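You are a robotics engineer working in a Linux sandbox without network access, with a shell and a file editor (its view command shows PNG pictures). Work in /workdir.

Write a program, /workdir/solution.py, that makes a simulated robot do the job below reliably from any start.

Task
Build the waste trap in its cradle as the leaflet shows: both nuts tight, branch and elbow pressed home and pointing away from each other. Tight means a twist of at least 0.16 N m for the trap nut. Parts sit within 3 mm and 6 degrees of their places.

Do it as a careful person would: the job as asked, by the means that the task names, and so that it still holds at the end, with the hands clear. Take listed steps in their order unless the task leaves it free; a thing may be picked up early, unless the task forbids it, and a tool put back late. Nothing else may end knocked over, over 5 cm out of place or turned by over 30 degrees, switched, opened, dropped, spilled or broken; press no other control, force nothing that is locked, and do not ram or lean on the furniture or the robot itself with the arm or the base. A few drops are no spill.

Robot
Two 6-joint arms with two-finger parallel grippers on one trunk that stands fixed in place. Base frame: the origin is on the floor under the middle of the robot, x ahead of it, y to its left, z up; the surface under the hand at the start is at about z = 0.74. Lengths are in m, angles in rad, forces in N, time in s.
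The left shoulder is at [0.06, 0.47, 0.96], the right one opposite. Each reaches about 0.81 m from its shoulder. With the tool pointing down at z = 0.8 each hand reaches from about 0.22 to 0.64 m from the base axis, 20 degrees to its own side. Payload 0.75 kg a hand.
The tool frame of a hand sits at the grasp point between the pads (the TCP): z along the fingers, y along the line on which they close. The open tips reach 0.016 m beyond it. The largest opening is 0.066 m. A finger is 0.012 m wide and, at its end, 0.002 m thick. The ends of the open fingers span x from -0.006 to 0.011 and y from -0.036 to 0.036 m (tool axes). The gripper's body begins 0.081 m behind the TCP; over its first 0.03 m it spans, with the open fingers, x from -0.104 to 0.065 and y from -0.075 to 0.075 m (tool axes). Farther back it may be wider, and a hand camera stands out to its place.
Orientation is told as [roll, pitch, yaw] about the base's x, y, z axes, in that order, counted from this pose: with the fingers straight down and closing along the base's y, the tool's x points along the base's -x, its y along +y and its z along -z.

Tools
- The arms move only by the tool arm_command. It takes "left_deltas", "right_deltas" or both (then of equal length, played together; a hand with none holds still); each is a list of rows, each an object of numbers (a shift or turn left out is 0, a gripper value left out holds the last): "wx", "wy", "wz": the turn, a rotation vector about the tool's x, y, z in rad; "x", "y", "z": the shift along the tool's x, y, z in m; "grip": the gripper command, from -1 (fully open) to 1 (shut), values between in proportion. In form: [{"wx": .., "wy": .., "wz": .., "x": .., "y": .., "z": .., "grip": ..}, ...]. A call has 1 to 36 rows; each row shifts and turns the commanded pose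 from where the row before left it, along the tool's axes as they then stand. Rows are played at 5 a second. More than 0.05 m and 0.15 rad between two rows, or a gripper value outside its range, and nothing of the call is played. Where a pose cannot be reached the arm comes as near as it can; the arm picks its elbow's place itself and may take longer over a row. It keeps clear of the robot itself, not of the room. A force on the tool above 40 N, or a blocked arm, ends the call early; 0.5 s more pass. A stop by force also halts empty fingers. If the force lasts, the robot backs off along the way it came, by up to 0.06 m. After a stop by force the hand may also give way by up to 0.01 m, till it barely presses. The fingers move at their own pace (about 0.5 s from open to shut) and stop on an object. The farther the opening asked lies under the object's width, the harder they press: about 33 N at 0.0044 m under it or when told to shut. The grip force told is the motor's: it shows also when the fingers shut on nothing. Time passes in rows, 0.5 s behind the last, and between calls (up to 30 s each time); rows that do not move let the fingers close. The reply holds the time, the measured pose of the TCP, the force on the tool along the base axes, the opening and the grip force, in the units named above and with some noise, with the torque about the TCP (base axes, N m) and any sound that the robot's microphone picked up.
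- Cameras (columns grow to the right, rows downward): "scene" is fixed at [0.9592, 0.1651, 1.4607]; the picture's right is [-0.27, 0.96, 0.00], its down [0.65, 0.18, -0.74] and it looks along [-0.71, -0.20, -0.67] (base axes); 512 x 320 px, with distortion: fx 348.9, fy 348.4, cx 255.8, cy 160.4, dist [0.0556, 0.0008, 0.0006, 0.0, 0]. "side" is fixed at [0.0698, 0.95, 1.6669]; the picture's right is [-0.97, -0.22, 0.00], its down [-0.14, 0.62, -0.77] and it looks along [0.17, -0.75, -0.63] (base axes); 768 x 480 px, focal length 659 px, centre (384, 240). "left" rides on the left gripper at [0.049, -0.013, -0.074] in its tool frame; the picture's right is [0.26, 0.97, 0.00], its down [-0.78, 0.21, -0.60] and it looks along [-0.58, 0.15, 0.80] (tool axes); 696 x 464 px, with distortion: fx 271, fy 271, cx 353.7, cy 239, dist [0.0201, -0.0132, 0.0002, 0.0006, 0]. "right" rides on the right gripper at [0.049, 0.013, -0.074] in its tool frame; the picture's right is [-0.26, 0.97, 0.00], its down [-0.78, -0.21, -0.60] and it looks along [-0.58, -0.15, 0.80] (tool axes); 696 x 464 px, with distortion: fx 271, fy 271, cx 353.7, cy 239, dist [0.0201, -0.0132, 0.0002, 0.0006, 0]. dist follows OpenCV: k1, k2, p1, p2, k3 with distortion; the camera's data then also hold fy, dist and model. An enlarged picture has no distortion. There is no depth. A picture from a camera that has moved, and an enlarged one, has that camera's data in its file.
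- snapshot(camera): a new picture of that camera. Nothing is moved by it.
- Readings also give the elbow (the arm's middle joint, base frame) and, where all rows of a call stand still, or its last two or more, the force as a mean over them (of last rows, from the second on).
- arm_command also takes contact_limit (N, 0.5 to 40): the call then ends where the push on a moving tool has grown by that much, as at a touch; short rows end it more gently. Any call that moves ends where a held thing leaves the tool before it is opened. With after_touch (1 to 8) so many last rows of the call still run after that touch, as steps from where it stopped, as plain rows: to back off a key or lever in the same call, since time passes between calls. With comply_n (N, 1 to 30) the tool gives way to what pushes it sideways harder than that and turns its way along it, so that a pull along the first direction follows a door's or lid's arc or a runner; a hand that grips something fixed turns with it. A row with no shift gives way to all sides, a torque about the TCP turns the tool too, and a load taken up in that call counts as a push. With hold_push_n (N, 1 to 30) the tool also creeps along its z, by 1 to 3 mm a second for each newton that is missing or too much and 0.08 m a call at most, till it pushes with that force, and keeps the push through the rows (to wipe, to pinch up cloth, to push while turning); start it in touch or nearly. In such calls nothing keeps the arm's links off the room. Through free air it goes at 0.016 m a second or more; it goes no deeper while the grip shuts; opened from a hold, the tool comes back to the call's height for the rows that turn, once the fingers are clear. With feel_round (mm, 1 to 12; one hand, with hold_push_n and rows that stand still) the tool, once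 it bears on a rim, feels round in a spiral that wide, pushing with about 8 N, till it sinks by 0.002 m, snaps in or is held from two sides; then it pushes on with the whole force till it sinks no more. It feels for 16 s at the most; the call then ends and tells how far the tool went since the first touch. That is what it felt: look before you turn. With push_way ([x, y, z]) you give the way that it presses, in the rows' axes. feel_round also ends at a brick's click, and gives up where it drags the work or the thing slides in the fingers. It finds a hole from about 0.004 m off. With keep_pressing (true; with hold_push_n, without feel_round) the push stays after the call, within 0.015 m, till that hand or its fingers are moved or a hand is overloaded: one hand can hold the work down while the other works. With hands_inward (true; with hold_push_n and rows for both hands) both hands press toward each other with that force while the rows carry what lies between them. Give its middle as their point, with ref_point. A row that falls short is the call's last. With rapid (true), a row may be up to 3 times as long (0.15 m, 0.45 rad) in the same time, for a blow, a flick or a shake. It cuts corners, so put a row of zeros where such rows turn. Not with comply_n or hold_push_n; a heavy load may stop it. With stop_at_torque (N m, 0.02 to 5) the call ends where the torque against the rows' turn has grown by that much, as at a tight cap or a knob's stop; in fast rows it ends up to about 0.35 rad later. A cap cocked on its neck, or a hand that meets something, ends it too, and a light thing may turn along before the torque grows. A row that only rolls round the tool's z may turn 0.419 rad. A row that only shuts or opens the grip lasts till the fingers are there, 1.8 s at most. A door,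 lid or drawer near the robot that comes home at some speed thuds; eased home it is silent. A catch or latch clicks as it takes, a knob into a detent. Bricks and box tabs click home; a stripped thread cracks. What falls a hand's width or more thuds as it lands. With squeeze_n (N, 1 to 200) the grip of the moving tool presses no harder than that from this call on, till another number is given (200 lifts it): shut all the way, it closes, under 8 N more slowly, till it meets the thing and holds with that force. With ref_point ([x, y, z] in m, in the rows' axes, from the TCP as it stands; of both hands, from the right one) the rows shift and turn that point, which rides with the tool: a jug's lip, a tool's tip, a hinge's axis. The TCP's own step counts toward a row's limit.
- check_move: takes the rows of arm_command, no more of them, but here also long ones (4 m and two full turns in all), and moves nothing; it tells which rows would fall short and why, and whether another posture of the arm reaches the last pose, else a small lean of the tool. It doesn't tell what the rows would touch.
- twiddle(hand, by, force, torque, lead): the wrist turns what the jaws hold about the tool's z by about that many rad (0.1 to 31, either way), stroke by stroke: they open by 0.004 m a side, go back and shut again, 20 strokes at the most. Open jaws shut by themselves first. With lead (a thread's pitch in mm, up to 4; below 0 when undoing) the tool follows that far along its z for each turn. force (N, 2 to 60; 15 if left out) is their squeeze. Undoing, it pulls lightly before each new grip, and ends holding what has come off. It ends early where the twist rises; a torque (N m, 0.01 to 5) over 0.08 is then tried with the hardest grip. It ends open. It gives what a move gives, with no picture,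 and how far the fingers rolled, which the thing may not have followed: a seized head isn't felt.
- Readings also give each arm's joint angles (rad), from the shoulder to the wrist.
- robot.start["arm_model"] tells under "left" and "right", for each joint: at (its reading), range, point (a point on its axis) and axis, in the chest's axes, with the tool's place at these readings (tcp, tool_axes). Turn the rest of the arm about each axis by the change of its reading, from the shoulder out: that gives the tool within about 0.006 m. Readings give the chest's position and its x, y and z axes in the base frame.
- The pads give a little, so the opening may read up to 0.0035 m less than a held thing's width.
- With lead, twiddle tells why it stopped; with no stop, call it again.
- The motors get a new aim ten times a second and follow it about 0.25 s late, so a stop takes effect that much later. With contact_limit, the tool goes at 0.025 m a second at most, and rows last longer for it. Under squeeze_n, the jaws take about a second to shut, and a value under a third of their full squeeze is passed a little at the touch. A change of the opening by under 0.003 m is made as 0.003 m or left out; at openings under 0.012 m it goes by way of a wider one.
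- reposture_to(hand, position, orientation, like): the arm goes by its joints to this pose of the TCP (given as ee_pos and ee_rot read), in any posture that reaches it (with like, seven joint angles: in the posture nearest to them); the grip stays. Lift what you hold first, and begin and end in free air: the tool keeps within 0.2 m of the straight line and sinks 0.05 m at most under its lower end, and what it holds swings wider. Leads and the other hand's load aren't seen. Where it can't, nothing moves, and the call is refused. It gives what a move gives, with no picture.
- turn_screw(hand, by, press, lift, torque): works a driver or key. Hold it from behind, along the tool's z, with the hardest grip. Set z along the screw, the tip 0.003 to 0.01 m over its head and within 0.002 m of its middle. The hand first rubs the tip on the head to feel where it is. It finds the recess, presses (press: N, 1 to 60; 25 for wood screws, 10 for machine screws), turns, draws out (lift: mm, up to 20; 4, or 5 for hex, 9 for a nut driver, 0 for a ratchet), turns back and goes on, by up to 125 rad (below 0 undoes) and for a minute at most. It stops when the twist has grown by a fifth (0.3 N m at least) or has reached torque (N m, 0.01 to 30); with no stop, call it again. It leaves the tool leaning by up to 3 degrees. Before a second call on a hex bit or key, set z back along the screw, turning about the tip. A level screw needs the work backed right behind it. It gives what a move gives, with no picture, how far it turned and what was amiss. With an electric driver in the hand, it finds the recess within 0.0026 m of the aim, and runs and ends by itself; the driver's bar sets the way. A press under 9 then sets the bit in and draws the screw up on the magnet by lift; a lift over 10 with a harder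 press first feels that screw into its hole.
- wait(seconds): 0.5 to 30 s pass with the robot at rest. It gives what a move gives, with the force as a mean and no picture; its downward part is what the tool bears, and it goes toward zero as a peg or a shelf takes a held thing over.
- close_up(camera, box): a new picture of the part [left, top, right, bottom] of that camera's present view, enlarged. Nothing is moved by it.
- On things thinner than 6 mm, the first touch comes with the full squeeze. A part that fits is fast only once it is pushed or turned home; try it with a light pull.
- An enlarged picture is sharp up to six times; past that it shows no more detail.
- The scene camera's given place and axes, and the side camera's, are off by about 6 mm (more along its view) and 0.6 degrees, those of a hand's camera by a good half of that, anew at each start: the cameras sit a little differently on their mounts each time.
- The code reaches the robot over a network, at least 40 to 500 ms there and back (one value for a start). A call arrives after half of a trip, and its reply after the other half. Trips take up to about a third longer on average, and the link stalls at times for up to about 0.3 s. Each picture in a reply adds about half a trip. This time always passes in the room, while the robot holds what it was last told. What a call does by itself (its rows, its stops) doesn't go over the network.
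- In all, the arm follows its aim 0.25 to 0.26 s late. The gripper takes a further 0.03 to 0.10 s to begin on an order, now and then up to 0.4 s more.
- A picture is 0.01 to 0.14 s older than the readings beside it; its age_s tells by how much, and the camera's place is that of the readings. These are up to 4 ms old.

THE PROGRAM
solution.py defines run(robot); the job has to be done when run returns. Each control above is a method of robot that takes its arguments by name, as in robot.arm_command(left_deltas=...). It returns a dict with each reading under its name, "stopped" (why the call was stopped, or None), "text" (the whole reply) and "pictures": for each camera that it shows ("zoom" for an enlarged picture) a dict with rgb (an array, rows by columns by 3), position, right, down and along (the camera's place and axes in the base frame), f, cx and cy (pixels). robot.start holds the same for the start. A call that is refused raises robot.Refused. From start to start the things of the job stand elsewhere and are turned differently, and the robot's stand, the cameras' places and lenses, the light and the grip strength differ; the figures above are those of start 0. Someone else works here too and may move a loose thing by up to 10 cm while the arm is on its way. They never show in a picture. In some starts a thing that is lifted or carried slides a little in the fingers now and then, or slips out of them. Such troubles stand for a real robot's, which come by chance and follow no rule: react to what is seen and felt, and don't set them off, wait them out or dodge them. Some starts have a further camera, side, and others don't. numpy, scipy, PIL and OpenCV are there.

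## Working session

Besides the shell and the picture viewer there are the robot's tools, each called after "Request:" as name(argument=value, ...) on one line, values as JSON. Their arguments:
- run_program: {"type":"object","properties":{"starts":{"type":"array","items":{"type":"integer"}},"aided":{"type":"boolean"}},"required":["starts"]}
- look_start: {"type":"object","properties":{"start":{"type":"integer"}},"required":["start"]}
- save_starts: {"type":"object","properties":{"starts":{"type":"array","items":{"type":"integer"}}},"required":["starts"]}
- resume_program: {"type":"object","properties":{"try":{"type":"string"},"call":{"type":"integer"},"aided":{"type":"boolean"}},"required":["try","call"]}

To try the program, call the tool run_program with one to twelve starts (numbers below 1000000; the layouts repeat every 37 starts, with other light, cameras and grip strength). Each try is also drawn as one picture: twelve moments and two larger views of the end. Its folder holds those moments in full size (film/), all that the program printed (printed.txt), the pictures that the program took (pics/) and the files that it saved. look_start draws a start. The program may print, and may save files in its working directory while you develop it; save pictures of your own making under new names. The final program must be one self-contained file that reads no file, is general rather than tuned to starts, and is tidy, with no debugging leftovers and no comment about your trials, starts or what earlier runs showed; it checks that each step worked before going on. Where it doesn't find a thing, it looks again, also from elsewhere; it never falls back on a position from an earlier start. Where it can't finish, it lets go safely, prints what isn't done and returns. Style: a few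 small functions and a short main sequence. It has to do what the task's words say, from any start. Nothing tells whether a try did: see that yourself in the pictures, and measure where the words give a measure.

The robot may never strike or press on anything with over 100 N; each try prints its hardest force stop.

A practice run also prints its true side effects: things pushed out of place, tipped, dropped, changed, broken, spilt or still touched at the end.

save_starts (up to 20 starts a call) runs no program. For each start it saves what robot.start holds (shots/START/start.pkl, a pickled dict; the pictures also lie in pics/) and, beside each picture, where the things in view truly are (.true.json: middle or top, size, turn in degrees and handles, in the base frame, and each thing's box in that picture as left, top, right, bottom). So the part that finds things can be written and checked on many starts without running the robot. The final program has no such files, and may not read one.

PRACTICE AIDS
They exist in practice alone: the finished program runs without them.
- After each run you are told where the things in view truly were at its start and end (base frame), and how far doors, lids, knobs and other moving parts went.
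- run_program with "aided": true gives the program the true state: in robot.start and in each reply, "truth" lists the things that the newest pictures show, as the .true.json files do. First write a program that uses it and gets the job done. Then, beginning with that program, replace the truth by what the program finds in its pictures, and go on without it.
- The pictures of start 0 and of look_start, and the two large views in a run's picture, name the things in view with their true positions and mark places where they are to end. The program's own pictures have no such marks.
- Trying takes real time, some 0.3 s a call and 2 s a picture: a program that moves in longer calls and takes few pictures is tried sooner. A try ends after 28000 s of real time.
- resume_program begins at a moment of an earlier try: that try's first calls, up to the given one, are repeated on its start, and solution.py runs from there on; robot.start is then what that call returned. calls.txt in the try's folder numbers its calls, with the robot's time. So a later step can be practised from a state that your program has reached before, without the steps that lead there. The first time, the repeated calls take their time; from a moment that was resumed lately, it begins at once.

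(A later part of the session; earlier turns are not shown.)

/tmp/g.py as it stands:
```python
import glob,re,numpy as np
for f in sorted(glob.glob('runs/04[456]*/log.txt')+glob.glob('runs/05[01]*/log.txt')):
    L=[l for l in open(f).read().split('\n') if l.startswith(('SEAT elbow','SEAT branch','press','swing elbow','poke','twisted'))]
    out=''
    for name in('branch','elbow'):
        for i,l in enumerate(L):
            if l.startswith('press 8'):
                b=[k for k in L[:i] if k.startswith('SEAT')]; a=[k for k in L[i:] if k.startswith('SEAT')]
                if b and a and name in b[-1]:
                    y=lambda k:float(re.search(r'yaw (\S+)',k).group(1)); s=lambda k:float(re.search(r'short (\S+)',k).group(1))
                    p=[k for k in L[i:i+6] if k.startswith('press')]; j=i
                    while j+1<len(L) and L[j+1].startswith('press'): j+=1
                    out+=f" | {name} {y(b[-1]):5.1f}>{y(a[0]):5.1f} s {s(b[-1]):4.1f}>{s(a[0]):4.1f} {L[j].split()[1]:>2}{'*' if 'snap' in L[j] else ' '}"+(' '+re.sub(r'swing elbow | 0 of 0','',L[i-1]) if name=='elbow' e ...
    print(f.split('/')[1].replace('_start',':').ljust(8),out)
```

```bash
cd /workdir; cat src/20_vision.py src/50_bench.py
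```

```text
# ---------------------------------------------------------------- fitting shapes to pictures

# How far from their expected places edges are sought in the rounds of a fit, in mm.
FINE, ROUGH = (2.5, 1.6, 1, .6, .4), (4, 2.5, 1.6, 1, .6, .4)


def blueness(rgb):
    _, g, b = cv2.split(cv2.GaussianBlur(np.float32(rgb), (0, 0), 1.2))
    return np.log((b + 3) / (g + 3))


class View:
    """A picture without distortion, taken from the camera pose `at`; `tint` is the board's blueness."""

    def __init__(self, picture, at, blind=(), tint=-1):
        self.rgb, self.at, self.eye, self.tint = picture["rgb"], at, at[:3, 3], tint
        self.f, self.centre = picture["f"], np.array([picture["cx"], picture["cy"]]) - .5
        self.free = np.ones(self.rgb.shape[:2], np.uint8)
        for points in blind:
            cv2.fillConvexPoly(self.free, self.hull(points), 0)
        self.free[:4] = self.free[-4:] = self.free[:, :4] = self.free[:, -4:] = 0

    def contrast(self):
        """Squared relative gradient with its angle doubled, so that both signs of an edge agree."""
        r, g, b = cv2.split(cv2.GaussianBlur(np.float32(self.rgb), (0, 0), 1.2))
        layers = np.dstack([(r + g + b) / 3, 1.2 * (b - g), 1.2 * (g - r)])
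        light = cv2.GaussianBlur(cv2.dilate(layers[..., 0], np.ones((11, 11))), (0, 0), 2) + 10
        slope = (cv2.Sobel(layers, -1, 1, 0) + 1j * cv2.Sobel(layers, -1, 0, 1)) / 8
        doubled = (slope * slope).sum(2) / light ** 2
        return cv2.GaussianBlur(np.float32(np.dstack([doubled.real, doubled.imag])), (0, 0), .8)

    def paleness(self):
        """About 0 on the board, 0.8 on white and grey things, and well over 1 on blue ones."""
        return (1 - blueness(self.rgb) / self.tint) * self.free

    def pale(self):
        light = cv2.GaussianBlur(self.rgb.max(2), (0, 0), 1.2)
        return (self.paleness > .45) & (light > .27 * np.percentile(light, 90))

    def red(self):
        r, g, _ = cv2.split(cv2.GaussianBlur(np.float32(self.rgb), (0, 0), 1.2))
        return np.uint8((r - g) / (r + g + 12) > .36) & self.free

    @functools.lru_cache(4)
    def edges(self, red):
        """The contrast, or only that of red things."""
        return self.contrast * cv2.dilate(self.red, np.ones((7, 7)))[..., None] if red else self.contrast

    def project(self, points):
        local = apply(inv(self.at), points)
        return self.f * local[..., :2] / np.maximum(local[..., 2:], MM) + self.centre

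    def hull(self, points):
        return cv2.convexHull(np.int32(self.project(points).clip(-2e4, 2e4)))

    def ray(self, pixels):
        flat = (np.asarray(pixels) - self.centre) / self.f
        return unit(np.concatenate([flat, np.ones_like(flat[..., :1])], -1) @ self.at[:3, :3].T)

    def ground(self, pixels, height):
        """Where the rays through pixels come down to a height."""
        ray = self.ray(pixels)
        return self.eye + ray * ((height - self.eye[2]) / np.minimum(ray[..., 2], -.01))[..., None]

    def cover(self, thing, margin=0):
        """The pixels that a thing takes up."""
        mask, scale = np.zeros_like(self.free), self.scale(thing.middle)
        if scale < self.f / .02:
            for pixel in np.int32(self.project(thing.skin).clip(-999, 2e3)).tolist():
                cv2.circle(mask, pixel, int((2.5 * MM + margin) * scale + .5), 1, -1)
        return mask

    def scale(self, point):
        """Pixels per metre at a point."""
        return self.f / max(apply(inv(self.at), point)[2], MM)

    def sample(self, image, points):
        u, v = np.moveaxis(np.int32(self.project(points).clip(0, np.subtract(image.shape[1::-1], 1)) + .5), -1, 0)
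        return image[v, u]

    def visible(self, thing, others=()):
        """Edge points and tangents of a thing, in its own frame, that nothing hides."""
        edges = thing.shape.edges(apply(inv(thing.at), self.eye))
        edges = edges[self.sample(self.free, apply(thing.at, edges[:, :3])) > 0]
        for other in others:
            lifted = apply(inv(other.at) @ thing.at, edges[:, :3] + 1.1 * MM * edges[:, 6:])
            edges = edges[~other.shape.hides(lifted, apply(inv(other.at), self.eye))]
        return edges[:, :3], edges[:, 3:6]

    def nearest_edges(self, thing, points, tangents, width):
        """Normals in the picture, pixels along them to the nearest edge, and the trust in each."""
        pixels = self.project(apply(thing.at, points))
        normal = unit(self.project(apply(thing.at, points + 1e-4 * tangents)) - pixels)[:, ::-1] * [1, -1]
        steps = np.linspace(-3 * width, 3 * width, max(13, int(6 * width) | 1))
        probes = np.float32(pixels[:, None] + steps[:, None] * normal[:, None])
        doubled = cv2.remap(self.edges(thing.shape is WASHER), probes[..., 0], probes[..., 1], cv2.INTER_LINEAR)
        nu, nv = normal[:, :1], normal[:, 1:]
        strength = np.sqrt(np.maximum(doubled[..., 0] * (nu * nu - nv * nv) + doubled[..., 1] * 2 * nu * nv, 0))
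        a, b, c = strength[:, :-2], strength[:, 1:-1], strength[:, 2:]
        peak = (b >= a) & (b > c)
        offset = peak * (steps[1:-1] + (steps[1] - steps[0]) * .5 * (a - c) / np.minimum(a - 2 * b + c, -1e-9))
        trust = peak * b * b / (b * b + .012 ** 2) * np.exp(-.5 * (offset / width) ** 2)
        best = np.arange(len(points)), trust.argmax(1)
        return normal, offset[best], trust[best]

    def fit(self, thing, others=(), widths=FINE, freedom=(.02, .3)):
        """The thing moved onto the picture's edges, and the share of its edges that were found."""
        shape, T = thing.shape, thing.at
        stiffness = np.diag(np.repeat(freedom, 3) ** -2.)
        for width in np.maximum(np.multiply(widths, MM * self.scale(thing.middle)), 1.2):
            local, tangents = self.visible(Thing(shape, T), others)
            if len(local) < 25:
                return thing, 0.
            for _ in range(3):
                points, middle = apply(T, local), apply(T, shape.middle)
                normal, offset, trust = self.nearest_edges(Thing(shape, T), local, tangents, width)
                seen = apply(inv(self.at), points)
                slope = np.c_[normal, -(normal * seen[:, :2]).sum(1) / seen[:, 2]] * self.f / seen[:, 2:]
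                slope = slope @ self.at[:3, :3].T
                J = np.c_[slope, np.cross(points - middle, slope)]
                weighted = J.T * trust / (2 * width) ** 2
                back = np.r_[thing.middle - middle, rotvec(thing.at @ inv(T))]
                step = np.linalg.solve(weighted @ J + stiffness, weighted @ offset + stiffness @ back)
                T = shift(step[:3]) @ about(middle, spin(step[3:])) @ T
        cells = self.project(points) // (2 * MM * self.scale(middle)) @ [1, 1000]
        _, cell, crowd = np.unique(cells, return_inverse=True, return_counts=True)
        return Thing(shape, T), np.average(trust, weights=1 / crowd[cell])

    def slide(self, thing, span, others=(), spins=(0,)):
        """For turns of the thing about the line of sight: its best place within span, with a score."""
        cell = 1.5 * MM * self.scale(thing.middle)
        field = self.coarse(round(cell, 1), thing.shape is WASHER)
        local, tangents = self.visible(thing, others)
        found, most = [], int(span / (1.5 * MM))
        for angle in spins if len(local) >= 25 else ():
            T = about(thing.middle, turn(thing.middle - self.eye, angle)) @ thing.at
            pixels = self.project(apply(T, local))
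            tu, tv = (self.project(apply(T, local + 1e-4 * tangents)) - pixels).T
            weight = np.hypot(tu, tv) / np.hypot(tu, tv).max()
            cells = np.int32(((pixels + .5) / round(cell, 1)).clip(-30, np.subtract(field.shape[1::-1], 211))) + 120
            low, high = cells.min(0), cells.max(0) + 1
            kernel = np.zeros((*(high - low)[::-1], 2), np.float32)
            doubled = -weight * np.exp(2j * np.arctan2(tv, tu))
            np.add.at(kernel, tuple((cells - low).T[::-1]), np.c_[doubled.real, doubled.imag])
            window = field[low[1] - most:high[1] + most, low[0] - most:high[0] + most]
            _, score, _, place = cv2.minMaxLoc(cv2.matchTemplate(window, kernel, cv2.TM_CCORR))
            moved = shift(self.at[:3, :2] @ np.subtract(place, most) * 1.5 * MM) @ T
            found.append((Thing(thing.shape, moved), score / weight.sum() ** .7))
        return found

    @functools.lru_cache(8)
    def coarse(self, cell, red):
        """Edge directions in cells of so many pixels, with a wide empty border."""
        size = norm(self.edges(red), axis=2, keepdims=True)
        field = cv2.GaussianBlur(self.edges(red) / (size + .015 ** 2) * self.free[..., None], (0, 0), cell)
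        return np.pad(cv2.resize(field, None, fx=1 / cell, fy=1 / cell), ((120, 120), (120, 120), (0, 0)))

    def track(self, thing, others=(), span=.03):
        """Like fit, for a thing whose place is known only within span."""
        best = self.fit(thing, others)
        for depth in (0, -.5, .5) if best[1] < .8 else ():
            moved = Thing(thing.shape, shift(depth * span * unit(thing.middle - self.eye)) @ thing.at)
            for guess, _ in best_of(self.slide(moved, span, others, (0, -.07, .07)), 1):
                best = max(best, self.refine(guess, others), key=lambda result: result[1] - .03 * (result is not best))
        return best

    def refine(self, thing, others=()):
        """Like fit, from a rougher guess."""
        return self.fit(self.fit(thing, others, ROUGH[:3])[0], others)

    def orient(self, thing, others=()):
        """Like fit, but also finds where a branch has its spigot, and which end of an elbow is the socket."""
        if thing.shape is BRANCH:
            barrel = self.fit(Thing(BARREL, thing.at), others)[0]
            poses, bare = barrel.at @ turn(Z, np.arange(0, 360, 2) * DEG), ~self.pale & (self.cover(barrel) == 0)
            merits = [self.backing(Thing(SPIGOT, at), [barrel, *others], bare) for at in poses]
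            merits[0] += 4
            return self.fit(Thing(BRANCH, poses[np.argmax(merits)]), others)
        result = self.fit(thing, others)
        if thing.shape is ELBOW:
            swapped = self.refine(Thing(ELBOW, result[0].at @ ENDS_SWAPPED), others)
            return swapped if swapped[1] > result[1] + .015 else result
        return result

    def backing(self, thing, others, bare):
        """How much speaks for a thing at its very pose: edges found, less those missed or on bare board."""
        points, tangents = self.visible(thing, others)
        if not len(points):
            return 0
        trust = self.nearest_edges(thing, points, tangents, max(MM * self.scale(thing.middle), 1.2))[2]
        inside = apply(thing.at, (points + thing.shape.middle) / 2)
        return (trust - .35 - .5 * self.sample(bare, inside)).sum()

    def share(self, thing, others=()):
        """How much of a thing nothing hides."""
        edges = len(self.visible(thing, others)[0]) / len(thing.shape.edges(apply(inv(thing.at), self.eye)))
        return min(edges, self.sample(self.free, thing.skin).mean())


def best_of(results, count):
    return sorted(results, key=lambda result: -result[1])[:count]

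# ---------------------------------------------------------------- the bench and moves across it

TABLE, BOARD, RIM = .74, .758, .863
PLATFORM, SHOULDER = ((-1, -1, 0), (.17, 1, .833)), ((-1, .39, 0), (.14, .55, 1))
FIXTURES = np.array([[(-210, -350, -130), (130, 350, -105)], [(-41, -82, -130), (41, 82, -38)]]
                    + [[(-118, y - 32, -130), (-102, y + 32, -95)] for y in (-150, 150)]
                    + [[(35, y - 15, -130), (65, y + 15, -95)] for y in (-260, -170, 170, 260)]) * MM
PARTS = [LONG_PIPE, SHORT_PIPE, WASHER, WASHER, NUT, NUT, BRANCH, ELBOW]


class Bench:
    """What is known of the work: the bend in its cradle, the loose parts, those built in, and the newest."""

    def __init__(self, robot):
        self.arms = [Arm(robot, name) for name in ("left", "right")]
        self.bend = Thing(BEND, shift([.47, 0, RIM]))
        self.loose, self.built, self.newest, self.tried_grasps = [], [], [], []

    def things(self, *but):
        return [thing for thing in (self.bend, *self.loose, *self.built, *self.newest) if thing not in but]

    def missing(self, *but):
        known = [thing.shape for thing in self.things(*but)]
        return [shape for shape in dict.fromkeys(PARTS) if known.count(shape) < PARTS.count(shape)]

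    def bears(self, thing):
        """Whether a thing lies on the board or on the table."""
        ahead, across, _ = np.abs(apply(inv(self.bend.at), thing.middle))
        return ahead < .24 and across < .46 and TABLE - .012 < thing.skin[:, 2].min() < BOARD + .022

    def around(self, thing, *but):
        """The things that may hide a thing."""
        return [other for other in self.things(thing, *but) if norm(other.middle - thing.middle) < .16]

    def distance(self, points, skip=()):
        """From points to the nearest thing or fixture."""
        local = apply(inv(self.bend.at), points)
        leaflet = np.maximum(.9 * (.19 - local[..., 0] + .5 * (points[..., 2] - TABLE)),
                             np.maximum(np.abs(local[..., 1]) - .3, points[..., 2] - 1.005))
        robot = np.minimum(box_distance(points, *PLATFORM), box_distance(np.abs(points), *SHOULDER))
        d = np.min([points[..., 2] - TABLE, robot, leaflet], axis=0)
        low = points[..., 2] < RIM
        d[low] = np.min([d[low]] + [box_distance(local[low], *box) for box in FIXTURES], axis=0)
        for thing in self.things(*skip):
            near = ((points - thing.middle) ** 2).sum(-1) < (thing.shape.radius + .04) ** 2
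            d[near] = np.minimum(d[near], thing.distance(points[near]))
        return d

    def clearance(self, tools, points, skip=(), slack=0):
        """For tool poses: how far the points that ride on it stay from everything, less some slack for its body."""
        chunks, slack = np.array_split(tools, len(tools) // 400 + 1), slack * (-points[:, 2] / .06).clip(0, 1)
        return np.concatenate([(self.distance(apply(chunk, points), skip) - slack).min(-1) for chunk in chunks])

    def shaded(self, eyes, target, skip=()):
        """For camera places: whether things stand in the way to a point."""
        ways = (eyes - target)[:, None]
        points = target + unit(ways) * np.minimum(np.arange(.045, .16, .01), norm(ways, axis=-1))[..., None]
        return self.distance(points, skip).min(1) < .012

    def travel(self, arm, q):
        """Takes an arm to joint angles on a clear way, after parking the other one."""
        for other in self.arms:
            if other is not arm and not is_parked(other):
                self.steer(other, parking(other))
        self.steer(arm, q)

    def steer(self, arm, q):
        """Takes an arm to joint angles by the lowest route that is clear, or else by the least tight one."""
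        points = np.vstack([hand_points(arm.gap), *([arm.load.skin] if arm.load else [])])
        ends = arm.kin.tool(np.array([arm.q, q]) + arm.bias)
        snug = np.minimum(self.clearance(ends, points), .01) - .003

        def tightness(corners):
            tools = arm.kin.tool(np.vstack([corners[0], *map(arm.course, corners, corners[1:])]) + arm.bias)
            wanted = np.minimum((snug + .4 * norm(tools[:, None, :3, 3] - ends[:, :3, 3], axis=-1)).min(1), .035)
            room = self.clearance(tools, points)
            return (((wanted - room).clip(0) / (room.clip(0) + .003)) ** 2).sum()

        def route(height):
            return (first_good(ways_up(arm, arm.q, height), tightness, 1)
                    + first_good((way[::-1] for way in ways_up(arm, q, height)), tightness, 1))

        best = first_good(map(route, (0, .92, .97, 1.02, 1.07, 1.12, 1.17)), tightness, .02)
        if tightness(best) > .5: log('ROUTE %.1f' % tightness(best), (arm.kin.tool(np.array(best) + arm.bias)[:, :3, 3] * 1e3).round().tolist())  #D
        for corner in best[1:]:
            arm.jump(corner)

    def nearest_arm(self, point):
        return min(self.arms, key=lambda arm: norm(arm.kin.shoulder - point))

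    def viewpoint(self, arm, target, distance, tilt=10, swivel=0, roll=0):
        """Joint angles, near the wished tool angles, from which the camera sees a point past the fingers."""
        tilts, swivels, ranges = (a.ravel() for a in np.meshgrid(np.arange(-20, 61, 10), np.arange(-60, 61, 20),
                                                                 distance + np.arange(5) * .03))
        way = target - arm.kin.shoulder
        tools = turn(Z, np.arctan2(way[1], way[0]) + swivels * DEG) @ leaning(tilts * DEG) @ turn(Z, roll * DEG)
        ahead = arm.mount[:3, 3] + ranges[:, None] * (arm.mount[:3, :3] @ unit([0, -.35, 1]))
        tools[:, :3, 3] = target - (tools[:, :3, :3] @ ahead[..., None])[..., 0]
        fault = np.abs(tilts - tilt) / 10 + np.abs(swivels - swivel) / 20 + (ranges - distance) / .03
        fault += 100 * np.maximum(.8 - arm.kin.ease(tools), 0)
        fault += 6 * self.shaded(apply(tools, arm.mount[:3, 3]), target)
        fault += 2000 * np.maximum(.03 - self.clearance(tools, hand_points(OPEN)), 0)
        return arm.joints(tools[fault.argmin()], 1)


def leaning(tilt):
    """The tool pointing down and, by the tilt, ahead."""
    return turn(Y, -tilt) @ TOOL_DOWN


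def parking(arm):
    return arm.joints(shift(arm.kin.shoulder + [.27, 0, .12]) @ TOOL_DOWN, 1)


def is_parked(arm):
    return np.abs(arm.aim - parking(arm)).max() < .1


def first_good(options, fault, bearable):
    """The first option whose fault is bearable, or else the one with the least."""
    rated = []
    for option in options:
        rated.append((option, -fault(option)))
        if -rated[-1][1] <= bearable:
            break
    return best_of(rated, 1)[0][0]


def ways_up(arm, q, height):
    """Series of joint angles that lead up to a height: at once, or after a step back, up or aside."""
    T, wrist = arm.kin.tool(q + arm.bias), 1 if q[4] >= 0 else -1
    if height - T[2, 3] < .02:
        yield [q]
        return
    yield [q, raised(arm, T, wrist, height)]
    for step in (-.05 * T[:3, 2], *([0, y, .05] for y in (0, .05, -.05, .11, -.11))):
        if arm.kin.ease(shift(step) @ T, wrist) > .1:
            yield [q, arm.joints(shift(step) @ T, wrist), raised(arm, shift(step) @ T, wrist, height)]


def raised(arm, T, wrist, height):
    """Joint angles for a tool pose that is taken up to a height, and drawn in where the reach ends."""
    inward = unit((arm.kin.shoulder - T[:3, 3]) * [1, 1, 0])
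    tools = shift(max(height - T[2, 3], 0) * Z + np.arange(0, .2, .01)[:, None] * inward) @ T
    above = arm.joints(tools[(arm.kin.solve(tools, wrist)[1] > .015).argmax()], wrist)
    return np.clip(above, *(arm.kin.limits + [[.05], [-.05]]))
```

```bash
cd /workdir; cat src/80_handling.py src/90_main.py
```

```text
# ---------------------------------------------------------------- picking and placing

def standoff(bench, arm, tool, wrist):
    """A tool pose drawn back till no part is beside or between the fingers, as far as there is room."""
    x, y, z = apply(inv(tool), np.vstack([thing.skin for thing in bench.things()])).T
    nearest = z[(np.abs(x - .005) < .02) & (np.abs(y) < .046) & (z > -.08)].min(initial=-.003)
    tools = tool @ shift(np.outer(np.linspace(-.045, nearest - .042, 6), Z))
    room = bench.clearance(tools, hand_points(OPEN))
    free = (arm.kin.ease(tools, wrist) > .1) & (room > min(room[0], .01) - .003)
    return tools[np.flatnonzero(free).max(initial=0)]


def reach(bench, thing, planner):
    """Sets the open fingers about a part, planning anew till it is seen to lie as expected. Returns the grasp."""
    for _ in range(5):
        grasp = planner()
        if not grasp:
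            raise Trouble("no hand can get at it")
        arm, planned = grasp.arm, thing.at @ grasp.at
        arm.grip(opening(grasp.width))
        bench.travel(arm, arm.joints(standoff(bench, arm, planned, grasp.wrist), grasp.wrist))
        watch(bench, arm, thing, .03)
        change = inv(planned) @ thing.at @ grasp.at
        if norm(change[:3, 3]) < .012 and norm(rotvec(change)) < 9 * DEG:
            break
    else:
        raise Trouble("it looks different from each side")
    bench.tried_grasps.append(planned)
    move_to(arm, thing.at @ grasp.at @ shift(-.022 * Z))
    watch(bench, arm, thing)
    move_to(arm, thing.at @ grasp.at @ shift(-.004 * (grasp.width < .01) * Z))
    align(bench, thing, grasp)
    return grasp


def watch(bench, arm, thing, span=.012):
    if relook(bench, arm, thing, span) is False and relook(bench, arm, thing, 2 * span) is False:
        raise Trouble("it is no longer where it was")


def move_to(arm, T):
    if norm(rotvec(inv(arm.tool) @ T)) > 20 * DEG:
        raise Trouble("it does not lie as it seemed to")
    if not arm.glide(arm.line(T, .006)):
        raise Trouble("the hand met something")


def align(bench, thing, grasp):
    """Corrects the fingers till they are seen at their place about a part."""
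    arm, within = grasp.arm, np.array([2, 2, .55] if grasp.width < .01 else [2.5, 2.5, 2.5]) * MM
    for attempt in range(14):
        relook(bench, arm, thing, .012)
        miss = apply(grasp.at, TIP) - apply(inv(thing.at) @ arm.tool, TIP)
        log('  miss', miss * 1e3)  #D
        if (np.abs(miss) < within * (1 + attempt / 12)).all():
            return
        if norm(miss) < .007:
            arm.nudge(thing.at @ grasp.at, apply(arm.tool, TIP))
        elif attempt < 3:
            move_to(arm, thing.at @ grasp.at)
        else:
            break
    raise Trouble("the fingers do not get to their place")


def clasp(grasp, squeeze=200):
    grasp.arm.grip(0, squeeze_n=squeeze)
    st(grasp.arm, 'shut')  #D
    if not max(grasp.width - .009, .001) < grasp.arm.gap < 1.06 * grasp.width + .003:
        raise Trouble("the fingers did not close on it")


def let_go(bench, arm):
    """Opens the fingers and draws them clear. From a pinch they open wide, which frees a tip that is wedged in."""
    pinch, arm.load = arm.gap < .012, None
    arm.grip(.029 if pinch else opening(arm.gap + .002))
    clear = shift(.05 * Z) @ arm.tool if pinch else standoff(bench, arm, arm.tool, arm.wrist)
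    arm.glide(arm.line(clear, .005), free=False)
    log('clear', (arm.tool[:3, 3] - clear[:3, 3]) * 1e3)  #D


def carried(arm):
    """The load where it is now."""
    if arm.gap < .001:
        arm.load = None
        raise Trouble("it has slipped out of the fingers")
    return Thing(arm.load.shape, arm.tool @ arm.load.at)


def sight(bench, arm, *points):
    """Corrects the load's pose in the hand from a picture that also shows some points. Returns the picture."""
    load = carried(arm)
    view, others = arm.look(np.vstack([load.skin, *points]), .015), bench.around(load)
    results = [view.fit(load, others)]
    for angle in np.array([0, -12, 12, -25, 25]) * DEG if results[0][1] < .62 else ():
        pivot = arm.tool @ about(PAD, turn(Y, angle)) @ inv(arm.tool)
        seen, score = view.track(Thing(load.shape, pivot @ load.at), others, .012)
        results.append((seen, score - .04))
    load, score = best_of(results, 1)[0]
    log('  load %.2f' % score, 'gap', arm.gap, (inv(arm.tool) @ load.at - arm.load.at)[:3, 3] * 1e3, load.at[:2, 2] / DEG)  #D
    if not points: draw(view, [load], 'sight', bench)  #D
    if score > .38:
        arm.load.at = inv(arm.tool) @ load.at
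    return view


def sightings(bench, arm, seat):
    """Yields, picture after picture, where the load and the seat's mouth are. The base may be mostly hidden."""
    nuts = [part for part in bench.built if part.shape is NUT and seat.base.distance(part.middle) < .02]
    base, others = Thing(joined(seat.base, *nuts), seat.base.at), bench.around(seat.base, *nuts)
    while True:
        view = sight(bench, arm, apply(base.at, seat.mouth) + WASHER.skin - .02 * Z)
        load = carried(arm)
        seen, score = view.fit(base, [load, *others], freedom=(.001, .005))
        if score < .8:
            farther, better = view.fit(base, [load, *others], ROUGH, (.005, .02))
            seen, score = (farther, better) if better > score + .08 else (seen, score)
        log('  base %.2f' % score, apply(seen.at - seat.base.at, seat.mouth) * 1e3, seen.at[:2, 2] / DEG); draw(view, [load, seen], 'sight', bench)  #D
        if score > .4 and abs(apply(seen.at - seat.base.at, seat.mouth)[2]) < .007:
            base = seen
        yield load, apply(base.at, seat.mouth)


def draw_in(bench, arm):
    """Brings a load that hangs near the table's edge in over the board, as far as the way is free."""
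    place = apply(inv(bench.bend.at), carried(arm).middle)
    way = bench.bend.at[:3, :3] @ (place.clip([-.14, -.27, -1], [1, .27, 1]) - place)
    tools = shift(np.outer(np.linspace(0, 1, 12), way + .25 * norm(way) * Z)) @ arm.tool
    room = bench.clearance(tools, np.vstack([hand_points(arm.gap), arm.load.skin]))
    free = np.logical_and.accumulate((room > min(room[0], .012) - .003) & (arm.kin.ease(tools, arm.wrist) > .1))
    inside = tools[np.flatnonzero(free).max(initial=0)]
    log('DRAW IN', way * 1e3, free.sum(), room * 1e3)  #D
    if norm(inside - arm.tool) > .02:
        arm.glide(arm.line(inside))


def pick(bench, thing, seat):
    """Lifts a loose part in a grasp that suits a seat. Returns the arm."""
    grasp = reach(bench, thing, lambda: plan(bench, thing, seat))
    arm = grasp.arm
    clasp(grasp)
    bench.loose.remove(thing)
    arm.picked, arm.load = thing, Thing(thing.shape, inv(arm.tool) @ thing.at)
    arm.glide(arm.line(shift(.03 * Z) @ arm.tool))
    draw_in(bench, arm)
    sight(bench, arm)
    log('FREE', apply(inv(arm.load.at), finger_points(0, [TIP[2]]))[..., 2].min() * 1e3)  #D
    if thing.shape is WASHER and apply(inv(arm.load.at), finger_points(0, [TIP[2]]))[..., 2].min() < .0022:
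        raise Trouble("it is pinched too deep to go over the pipe")
    return arm


def carry(bench, arm, seats):
    """Brings the load over the handiest of some seats, and returns that seat."""
    ways = [placing(bench, arm, inv(arm.load.at)[None], arm.gap, seat) for seat in seats]
    i = np.argmin([cost[0] + .5 * i for i, (cost, _, _) in enumerate(ways)])
    (cost,), (tool,), (wrist,) = ways[i]
    if not np.isfinite(cost):
        raise Trouble("it can't be brought to its seat as it is held")
    log('carry', i, cost, wrist, 'lean %.0f' % (angle_between(tool[:3, 2], -Z) / DEG), 'yaw %.0f' % (yaw_of(tool @ arm.load.at) / DEG))  #D
    bench.travel(arm, arm.joints(shift(.024 * Z) @ tool, wrist))
    return seats[i]


def lower(bench, arm, seat):
    """Guides the load onto its base by sight and down along it. If it tips in the fingers, or a few pushes don't
    start it, it is lifted clear and aimed anew. A washer is only started and slides on by itself."""
    pushes, lifting, soft = 0, False, arm.load.shape is WASHER
    for attempt, (load, mouth) in zip(range(40), sightings(bench, arm, seat)):
        lip, axis = (load.at @ inv(seat.rest))[:3, 3], load.at[:3, 2]
        aside, height, leeway = norm((lip - mouth)[:2]), lip[2] - mouth[2], attempt / 20 * DEG
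        over = shift(mouth - lip) @ about(lip, swing(axis, Z)) @ arm.tool
        clear = not attempt or not pushes and height > .0005
        if clear:
            lifting, hanging = False, arm.load.at[:3, 2]
        caught = lifting or angle_between(hanging, arm.load.at[:3, 2]) > (1.2 if soft else 2) * DEG + leeway
        log('lower', (lip - mouth) * 1e3, ((arm.aim - arm.q) * 1e3).round(), 'tip %.1f' % (angle_between(hanging, arm.load.at[:3, 2]) / DEG))  #D
        if soft and pushes and not caught and aside < .0016 and height < min(-.0028 + .0003 * pushes, -.0017):
            return
        if not soft and height < -.0035 and aside < min(-height, .006):
            arm.glide(arm.line(shift(-seat.depth * Z) @ over, .004), free=False)
            return
        if height > .003 and (arm.kin.tool(arm.q) - arm.kin.tool(arm.aim))[2, 3] > .016:
            raise Trouble("something is in its way")
        if height > .009 or aside > .005 or clear and angle_between(axis, Z) > 1.6 * DEG + leeway:
            rise = .012 if aside > .005 and height <= .009 else .006
            arm.glide(arm.line(shift(rise * Z) @ over, .004), free=height > .009)
            pushes = 0
        elif pushes < 4 and not caught and aside < (.003 if height < -.001 else .0016 if pushes else .0011):
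            arm.nudge(shift(min(height - .002, -.002 if soft else -.004) * Z) @ over, lip)
            pushes += 1
        else:
            arm.nudge(shift(.0025 * Z) @ over, lip)
            pushes, lifting = 0, caught or pushes > 3
    raise Trouble("it does not find its seat")


def put_down(bench, arm, seats):
    """Sets the load on the board, as a loose part. If it meets something on its way down, it goes elsewhere."""
    while True:
        seat = carry(bench, arm, seats)
        sight(bench, arm)
        load, above = carried(arm), arm.tool
        level = about(load.middle, swing(load.at[:3, :3] @ seat.rest[2, :3], Z))
        arm.glide(arm.line(shift((BOARD - apply(level, load.skin)[:, 2].min()) * Z) @ level @ above, .004), free=False)
        st(arm, 'put down'); log((carried(arm).skin[:, 2].min() - BOARD) * 1e3)  #D
        seats = [other for other in seats if norm(other.mouth - seat.mouth) > .05]
        if carried(arm).skin[:, 2].min() < BOARD + .011 or not seats:
            break
        arm.glide(arm.line(shift(.02 * Z) @ above, .006), free=False)
    bench.loose.append(carried(arm))
    let_go(bench, arm)


def free_hands(bench):
    """Leaves the hands empty and clear of the work."""
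    for arm in bench.arms:
        with contextlib.suppress(Trouble):
            if arm.load:
                arm.glide(arm.line(shift(.03 * Z) @ arm.tool, .006), free=False)
                put_down(bench, arm, spare_seats(bench, arm.picked))
        with contextlib.suppress(Trouble):
            if not is_parked(arm):
                let_go(bench, arm)
                bench.steer(arm, parking(arm))


def relay(bench, thing):
    """Moves a part to where it is easier to take."""
    seats = spare_seats(bench, thing)
    plans = [plan(bench, thing, seat) for seat in seats]
    i = np.argmin([grasp.cost + .5 * i if grasp else np.inf for i, grasp in enumerate(plans)])
    log('RELAY', i, seats[i].mouth)  #D
    put_down(bench, pick(bench, thing, seats[i]), seats[i:] + seats[:i])


def bring(bench, shape, seat):
    """Finds a part and sets it on its base, by way of the board if no single grasp will do."""
    def handy(part):
        grasp = plan(bench, part, seat)
        return bool(grasp) and grasp.cost < CRAMPED

    for relays_left in (2, 1, 0):
        thing = locate(bench, shape, apply(seat.base.at, seat.mouth), handy)
        if handy(thing) or not relays_left:
            break
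        relay(bench, thing)
    arm = pick(bench, thing, seat)
    carry(bench, arm, [seat])
    if not follow(bench, arm):
        raise Trouble("the trap is not to be seen under it")
    lower(bench, arm, seat)
    st(arm, 'down')  #D
    bench.newest = [carried(arm)]
    let_go(bench, arm)


def spot_on_seat(bench, arm, shape, seat, yaw):
    """The part that a picture shows somewhere on its way down the base, or None."""
    def rated(thing, score):
        return thing, score * min(view.share(thing, others) / .3, 1)

    poses = [shift(final_place(seat)[:3, 3] + height * Z) @ T for T in (AROUND if shape is ELBOW else [turn(Z, yaw)])
             for height in np.arange(-.001, seat.depth + seat.home + .004, .006)]
    if shape is WASHER:
        poses += list(shift(apply(seat.base.at, seat.mouth)) @ AROUND[::2] @ COCKED)
    view = arm.look(apply(np.array(poses), shape.skin[::9]).reshape(-1, 3), .015)
    others = [seat.base, *bench.around(seat.base, *bench.newest)]
    seen = best_of([rated(*view.fit(Thing(shape, at), others, ROUGH, (.004, lean)))
                    for at in poses for lean in ((.01, .3) if shape is WASHER else (.1,))], 1)[0][0]
    seen, score = rated(*view.orient(seen, others))
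    log('SEAT', NAMES[shape], '%.2f' % score, (seen.at - final_place(seat))[:2, 3] * 1e3, 'short %.1f' % (shortfall(seen, seat) * 1e3), seen.at[:2, 2] / DEG, 'yaw %.1f' % (yaw_of(inv(seat.rest) @ seen.at) / DEG), 'share %.2f' % view.share(seen, others)); draw(view, [seen], 'seat', bench)  #D
    there = is_real(view, seen, score - .05) and shortfall(seen, seat) > -.008
    return Thing(shape, steadied(seen, seen.at)) if there else None


def on_seat(bench, shape, seat):
    """Looks for a part on its base, if need be from several sides. One that only lies on top counts as loose.
    The branch's spigot is believed only where it was expected, or where it is seen twice."""
    yaws, found, trap_seen = [yaw_of(thing.at) for thing in bench.newest], None, False
    for swivel in (0, 45, -45):
        target = apply(final_place(seat), shape.middle) + (seat.depth + seat.home) / 2 * Z
        arm = bench.nearest_arm(target)
        arm.grip(OPEN)
        bench.travel(arm, bench.viewpoint(arm, target, .19, 20, swivel))
        trap_seen |= follow(bench, arm)
        seen = spot_on_seat(bench, arm, shape, seat, yaws[0] if yaws else 0)
        if seen:
            found = seen
            if shape is not BRANCH or any(abs(wrap(yaw - yaw_of(seen.at))) < 20 * DEG for yaw in yaws):
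                break
            yaws.append(yaw_of(seen.at))
    if not found and not trap_seen:
        raise Trouble("the trap is no longer where it was")
    bench.newest = []
    if found:
        high_side = shortfall(found, seat) + .021 * norm(found.at[:2, 2])
        seated = norm((found.at - final_place(seat))[:2, 3]) < .02 and high_side < seat.depth + seat.home - .0015
        (bench.newest if seated else bench.loose).append(found)
    return found if bench.newest else None


# ---------------------------------------------------------------- finishing a part on its base

def yaw_of(T):
    return np.arctan2(T[1, 0], T[0, 0])


def arc(arm, thing, angle, drop=0):
    """Joint angles that swing the tool about a part's upright axis."""
    parts = np.linspace(0, 1, int(abs(angle) / .12) + 2)[1:]
    return arm.joints(shift(-drop * parts[:, None] * Z) @ about(thing.at[:3, 3], turn(Z, angle * parts)) @ arm.tool)


def sink(bench, thing, seat):
    """Tells whether a part is down. If not, it is taken again and eased down."""
    if shortfall(thing, seat) < .004:
        return True
    grasp = reach(bench, thing, lambda: swing_plan(bench, thing, seat))
    clasp(grasp)
    grasp.arm.glide(grasp.arm.line(shift((seat.home - shortfall(thing, seat)) * Z) @ grasp.arm.tool, .004), free=False)
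    let_go(bench, grasp.arm)
    return False


def shove(bench, washer, seat):
    """Tells whether a washer is down. If not, a fingertip on either side of the pipe pushes it there."""
    if shortfall(washer, seat) < .007:
        return True
    pipe, top = seat.base, apply(inv(seat.base.at), washer.skin)[:, 2].max()
    drop = top - (seat.mouth[2] - seat.depth) - .008
    arm = reach(bench, pipe, lambda: poke_plan(bench, pipe, top + .004, .044, drop, washer)).arm
    start = arm.tool
    for depth in (*np.arange(.014, drop, .02), drop):
        arm.glide(arm.line(shift(-depth * Z) @ start, .004), free=False)
        st(arm, 'shoved')  #D
        if arm.tool[2, 3] > start[2, 3] - depth + .005:
            break
    let_go(bench, arm)
    return False


def stroke(arm, path, twists):
    """Turns a nut along a path. Tells whether it met a firm twist; `twists` gathers the readings of free running."""
    for piece in np.array_split(path, (len(path) + 6) // 7):
        whole = arm.glide(piece, free=False, stop_at_torque=.22)
        torque = arm.reply[arm.name + "_moment"][2]
        log('   piece', whole, torque, arm.gap)  #D
        if not whole or torque > np.median(twists or [.2]) + .22:
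            return whole or "torque" in (arm.reply["stopped"] or "")
        twists.append(torque)
    return False


def tighten(bench, nut, seat):
    """Screws a nut down, stroke by stroke, till it is deep on its thread and firm in two strokes running."""
    if shortfall(nut, seat) > seat.home + .006:
        return sink(bench, nut, seat)
    grasp = reach(bench, nut, lambda: swing_plan(bench, nut, seat, -240 * DEG))
    arm, twists, firm, first = grasp.arm, [], 0, shortfall(nut, seat)
    for _ in range(int(10 * np.pi / -grasp.swing) + 4):
        clasp(grasp, 15)
        angle = max(grasp.swing, -35 * DEG) if firm else grasp.swing
        path = np.vstack([arm.q, arc(arm, nut, angle, -.003 * angle / (2 * np.pi))])
        firm = firm + 1 if stroke(arm, path[1:], twists) else 0
        done = norm(path - arm.q, axis=1).argmin()
        st(arm, 'stroke %d/%d h %.1f firm %d' % (done, len(path), (nut.at[2, 3] - RIM) * 1e3, firm))  #D
        if firm > 1 and shortfall(nut, seat) < max(.0045, first - .0055):
            let_go(bench, arm)
            return True
        arm.grip(OPEN)
        arm.glide(path[done::-1])
        align(bench, nut, grasp)
    raise Trouble("it does not get tight")


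def misaim(thing, seat):
    """The turn about its pipe that a part lacks."""
    return yaw_of(seat.rest @ inv(thing.at))


def twist(bench, thing, seat):
    """Tells whether a part on its pipe points the right way. If not, it is turned as far as one grasp allows."""
    miss = misaim(thing, seat)
    if abs(miss) < 3 * DEG:
        return True
    grasp = reach(bench, thing, lambda: swing_plan(bench, thing, seat, miss))
    clasp(grasp)
    before = grasp.arm.tool
    grasp.arm.glide(arc(grasp.arm, thing, grasp.swing), free=False)
    thing.at = thing.at @ turn(Z, rotvec(grasp.arm.tool @ inv(before))[2])
    st(grasp.arm, 'twisted %.1f' % (rotvec(grasp.arm.tool @ inv(before))[2] / DEG))  #D
    let_go(bench, grasp.arm)
    return False


def aim_in_grip(bench, arm, thing, seat):
    """Tells whether a gripped part points the right way, after turning back what the grip itself has turned."""
    for _ in range(4):
        relook(bench, arm, thing, .012)
        miss = misaim(thing, seat)
        log('IN GRIP %.1f' % (miss / DEG))  #D
        if abs(miss) < 2.5 * DEG:
            return True
        arm.glide(arc(arm, thing, miss), free=False)
        thing.at = thing.at @ turn(Z, miss)
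    return False


def press(arm):
    """Pushes harder and harder till a snap is heard, or with all that the arm gives. Tells whether the hand held."""
    start = arm.tool[2, 3]
    for force in (8, 14, 18, 22, 26, 30):
        arm.push(force)
        st(arm, 'press %d' % force)  #D
        snapped, slipped = "snap" in arm.reply["text"], arm.tool[2, 3] < start - .035
        if snapped or slipped or arm.reply["stopped"]:
            break
    arm.relax()
    return snapped or not slipped


def press_home(bench, thing, seat):
    """Aims the branch or the elbow and presses it home: the elbow in the grip, the branch with the tips in its bore."""
    if not twist(bench, thing, seat):
        return False
    if thing.shape is BRANCH:
        arm = reach(bench, thing, lambda: poke_plan(bench, thing, .068, .028, .016, thing)).arm
        try:
            pressed = press(arm)
        finally:
            arm.grip(.012)
            arm.glide(arm.line(shift(.05 * Z) @ arm.tool, .005), free=False)
    else:
        grasp = reach(bench, thing, lambda: swing_plan(bench, thing, seat))
        clasp(grasp)
        pressed = aim_in_grip(bench, grasp.arm, thing, seat) and press(grasp.arm)
        let_go(bench, grasp.arm)
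    thing = on_seat(bench, thing.shape, seat)
    return pressed and thing and shortfall(thing, seat) < .003 and abs(misaim(thing, seat)) < 5.5 * DEG



# ---------------------------------------------------------------- the job

def install(bench, shape, seat, finish):
    """Brings a part to its seat and finishes it there; each further try goes by what is seen on the seat."""
    bench.tried_grasps, troubles = [], collections.Counter()
    for attempt in range(16):
        try:
            thing = on_seat(bench, shape, seat) if attempt else None
            if not thing:
                bring(bench, shape, seat)
            elif finish(bench, thing, seat):
                bench.newest = []
                bench.built.append(Thing(shape, final_place(seat)))
                save_state(bench, NAMES[shape])  #D
                return bench.built[-1]
        except Trouble as trouble:
            log('TROUBLE', NAMES[shape], trouble); print('trouble', NAMES[shape], trouble)  #D
            troubles[str(trouble)] += 1
            if troubles[str(trouble)] >= trouble.tries:
                raise
            free_hands(bench)
    raise Trouble("it does not stay in its place")


def build(bench):
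    """Follows the leaflet: pipes, washers, nuts, branch, elbow. The long pipe goes over the blue band."""
    find_bend(bench)
    side = calibrate(bench)
    survey(bench, bench.bend.middle, lambda: not bench.missing())
    save_state(bench, 'calibrated')  #D
    ways, lengths = (side, -side), (.105, .072)
    pipes = [install(bench, shape, Seat(bench.bend, .045 * way * Y, .03), sink)
             for shape, way in zip((LONG_PIPE, SHORT_PIPE), ways)]
    for pipe, length in zip(pipes, lengths):
        install(bench, WASHER, Seat(pipe, length * Z, length - .03), shove)
    for pipe, length in zip(pipes, lengths):
        install(bench, NUT, Seat(pipe, length * Z, length - .0475, .0094, shift(-.0195 * Z)), tighten)
    for shape, pipe, length, way in zip((BRANCH, ELBOW), pipes, lengths, ways):
        outward = turn(Z, yaw_of(bench.bend.at) + way * np.pi / 2)
        install(bench, shape, Seat(pipe, length * Z, .012, .008, outward), press_home)


STEPS = ["long pipe", "short pipe", "first washer", "second washer", "first nut", "second nut", "branch", "elbow"]


def run(robot):
    bench = Bench(robot)
    try:
        build(bench)
    except (Trouble, robot.Refused) as trouble:
        step, *rest = STEPS[len(bench.built):]
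        print(f"Not done: {step} ({trouble})", *rest, sep=", ")
    finally:
        free_hands(bench)
```

```bash
cd /workdir; ls runs | tail -40; ls runs/053_start233 runs/053_start237; cat dev/t_route.py dev/vw.py dev/x_survey.py dev/rec.py dev/g.py
```

```text
048_start143
049_start143
050_start148
050_start149
050_start151
050_start152
050_start155
050_start160
050_start163
050_start171
050_start178
050_start180
050_start183
050_start184
051_start187
051_start190
051_start191
051_start193
051_start194
051_start196
051_start198
051_start199
051_start202
051_start204
051_start205
051_start206
052_start202
053_start232
053_start233
053_start237
053_start238
053_start239
053_start240
053_start241
053_start244
053_start246
053_start247
053_start248
053_start253
054_start247
runs/053_start233:
calls.txt
film
film.png
pics
printed.txt
solution.py

runs/053_start237:
calls.txt
film
film.png
pics
printed.txt
solution.py
import sys,time; sys.path.insert(0,'/workdir/dev')
from vw import *
def load(run,n):
    d=pickle.load(open(f'/workdir/runs/{run}/state{n}.pkl','rb')); b=Bench.__new__(Bench); b.arms=[]
    for x in d['arms']:
        a=Arm.__new__(Arm); a.__dict__.update(x); a.kin=Kinematics.__new__(Kinematics); a.kin.__dict__.update(x['kin']); a.load=a.nudged=a.picked=None; b.arms.append(a)
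    b.newest=[]; b.tried_grasps=[]; b.bend=Thing(BEND,d['bend']); b.loose=[Thing(SH[n],T) for n,T in d['loose']]; b.built=[Thing(SH[n],T) for n,T in d['built']]; return b
if __name__=='__main__':
    b=load('046_start143',647); V=views('046_start143'); v,(el,),_=V(663); arm=b.arms[1]; b.loose=[]
    tool=v.at@inv(arm.mount); arm.q=arm.joints(tool,1); arm.load=Thing(ELBOW,inv(tool)@el.at); arm.gap=.0455
    v2,_,_=V(668); q=arm.joints(v2.at@inv(arm.mount),1); print(arm.q,q, arm.kin.limits)
    points=np.vstack([hand_points(arm.gap),arm.load.skin])
    b.arms[1].jump=lambda c: print('jump',c,arm.kin.tool(c+arm.bias)[:3,3]); t=time.time(); b.steer(arm,q); print(time.time()-t)
    for h in (1.02,1.12):
      for way in ways_up(arm,arm.q,h):
        tools=arm.kin.tool(np.vstack([way[0],*map(arm.course,way,way[1:])])+arm.bias)
        print(h,(arm.kin.tool(np.array(way)+arm.bias)[:,:3,3]*1e3).round().tolist()); print('  hand',(b.clearance(tools,hand_points(arm.gap))*1e3).round().astype(int).tolist()); print('  load',(b.clearance(tools,arm.load.skin)*1e3).round().astype(int).tolist())
    print(tool, arm.kin.solve(tool)[1])
# offline access to the views of a run: V=views('031_start10'); v,things,known=V(870)
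import sys,glob,os,pickle,json,re
sys.path.insert(0,'/workdir/dev')
exec(''.join(open(f).read() for f in sorted(glob.glob('/workdir/src/*.py'))))
np.set_printoptions(precision=2,suppress=True,linewidth=200)
NAMES={LONG_PIPE:'long',SHORT_PIPE:'short',WASHER:'washer',NUT:'nut',BRANCH:'branch',ELBOW:'elbow',BEND:'bend'}
SH={v:k for k,v in NAMES.items()}
def log(*a): print(*a)
def draw(*a,**k): pass
def views(run):
    d='/workdir/runs/'+run
    calls=[int(l.split()[0]) for l in open(d+'/calls.txt') if 'close_up' in l]
    pics=sorted(glob.glob(d+'/pics/*_zoom.png'),key=lambda f:int(os.path.basename(f).split('_')[0]))
    pic=dict(zip(calls[len(calls)-len(pics):],pics)); recs={}
    f=open(d+'/views.pkl','rb')
    while True:
        try: r=pickle.load(f)
        except EOFError: break
        recs[r['n']]=r
    ref={}; c=0
    for l in open(d+'/log.txt'):
        c+=l.startswith('REFUSED') and int(run[:3])<=42
        if l.startswith('   #'): ref[int(l.split()[1])]=c
    off=next(o for o in range(3000) if all(n+o-ref[n] in pic for n in recs)); pic={n:pic[n+off-ref[n]] for n in recs}
    def get(n):
        r=recs[n]; rgb=cv2.imread(pic[n])[...,::-1].copy()
        v=View(dict(rgb=rgb,f=r['f'],cx=r['centre'][0]+.5,cy=r['centre'][1]+.5),r['at'],(),r['tint'])
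        v.free=np.unpackbits(r['free'])[:v.free.size].reshape(v.free.shape)
        return v,[Thing(SH[a],T) for a,T in r['things']],[Thing(SH[a],T) for a,T in r['known']]
    get.pic=pic; get.recs=recs
    return get
def paint(view,things,others=(),col=(0,255,0)):
    im=view.rgb[...,::-1].copy()
    for th in things:
        P,_=view.visible(th,[o for o in [*things,*others] if o is not th])
        for u in view.project(apply(th.at,P)): cv2.circle(im,tuple(np.rint(u*16).astype(int)),12,col,-1,cv2.LINE_AA,4)
    return im
from mont import mont
if __name__=='__main__':   # vw.py RUN cols width n... : montage of raw pictures
    V=views(sys.argv[1]); mont([V.pic[int(n)] for n in sys.argv[4:]],'/tmp/m.png',int(sys.argv[2]),int(sys.argv[3]))

def run(robot):
    bench = Bench(robot)
    find_bend(bench)
    calibrate(bench)
    survey(bench, bench.bend.middle, lambda: not bench.missing())
    save_state(bench, 'calibrated')
    print('missing', [NAMES[s] for s in bench.missing()])
run = guard(run)

import pickle, sys, time
np.set_printoptions(precision=2,suppress=True,linewidth=200)
LOG=open('log.txt','w')
def log(*a): print(*a,file=LOG,flush=True); NP[0]+=bool(a) and a[0] is not None and str(a[0])=='REFUSED'
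NP=[0]
ROBOT=[None]; VIEWS=open('views.pkl','wb')
def draw(view,things,tag='',bench=None):
    im=view.rgb[...,::-1].copy(); n=ROBOT[0]._n-1-NP[0]
    for th in things:
        P,_=view.visible(th,[o for o in things if o is not th]+([o for o in bench.around(th) if norm(o.middle-th.middle)>.015 or o.shape is not th.shape] if bench else []))
        for u in view.project(apply(th.at,P)): cv2.circle(im,tuple(np.rint(u*16).astype(int)),10,(0,255,0),-1,cv2.LINE_AA,4)
    cv2.imwrite(f'v{n:03d}_{tag}.jpg',im); log('   #',n,tag)
    pickle.dump(dict(n=n,tag=tag,at=view.at,f=view.f,centre=view.centre,tint=view.tint,free=np.packbits(view.free),things=[(NAMES.get(t.shape,'bend'),t.at) for t in things],known=[(NAMES[t.shape],t.at) for t in bench.things()] if bench else []),VIEWS); VIEWS.flush()
def save_state(b,tag=''):
    n=b.arms[0].robot._n-1-NP[0]; log('== state',n,tag)
    pickle.dump(dict(arms=[{k:(v.__dict__ if k=='kin' else v) for k,v in a.__dict__.items() if k not in('robot','load','picked')} for a in b.arms],bend=b.bend.at,loose=[(NAMES[t.shape],t.at) for t in b.loose],built=[(NAMES[t.shape],t.at) for t in b.built]),open('state%d.pkl'%n,'wb'))
def load_state(robot,path):
    d=pickle.load(open(path,'rb')); b=Bench.__new__(Bench); b.arms=[]; S={v:k for k,v in NAMES.items()}
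    for x in d['arms']:
        a=Arm.__new__(Arm); a.__dict__.update(x); a.kin=Kinematics.__new__(Kinematics); a.kin.__dict__.update(x['kin']); a.robot=robot; a.load=a.nudged=None; b.arms.append(a)
    b.newest=[]; b.tried_grasps=[]; b.bend=Thing(BEND,d['bend']); b.loose=[Thing(S[n],T) for n,T in d['loose']]; b.built=[Thing(S[n],T) for n,T in d['built']]; return b
NAMES={LONG_PIPE:'long',SHORT_PIPE:'short',WASHER:'washer',NUT:'nut',BRANCH:'branch',ELBOW:'elbow',BEND:'bend'}
def st(arm,tag=''):
    r=arm.reply; n=arm.name
    log(tag,'t',r['t'],'tcp',arm.tool[:3,3]*1e3,'lead',((arm.aim-arm.q)*1e3).round(),'F',r[n+'_contact_force'],'M',r[n+'_moment'],'gap',r[n+'_finger_gap'],r[n+'_finger_force'],r['stopped'] or '',*[l for l in r['text'].split('\n') if 'sound' in l or 'heard' in l])
def guard(f):
    def run(robot):
        ROBOT[0]=robot
        try: f(robot)
        except Exception: import traceback; log(traceback.format_exc())
    return run
def say(r): log('   >>',[l for l in r['text'].split('\n') if not l.startswith(('left_', 'right_', 'chest', 't:'))])
run = guard(run)
```

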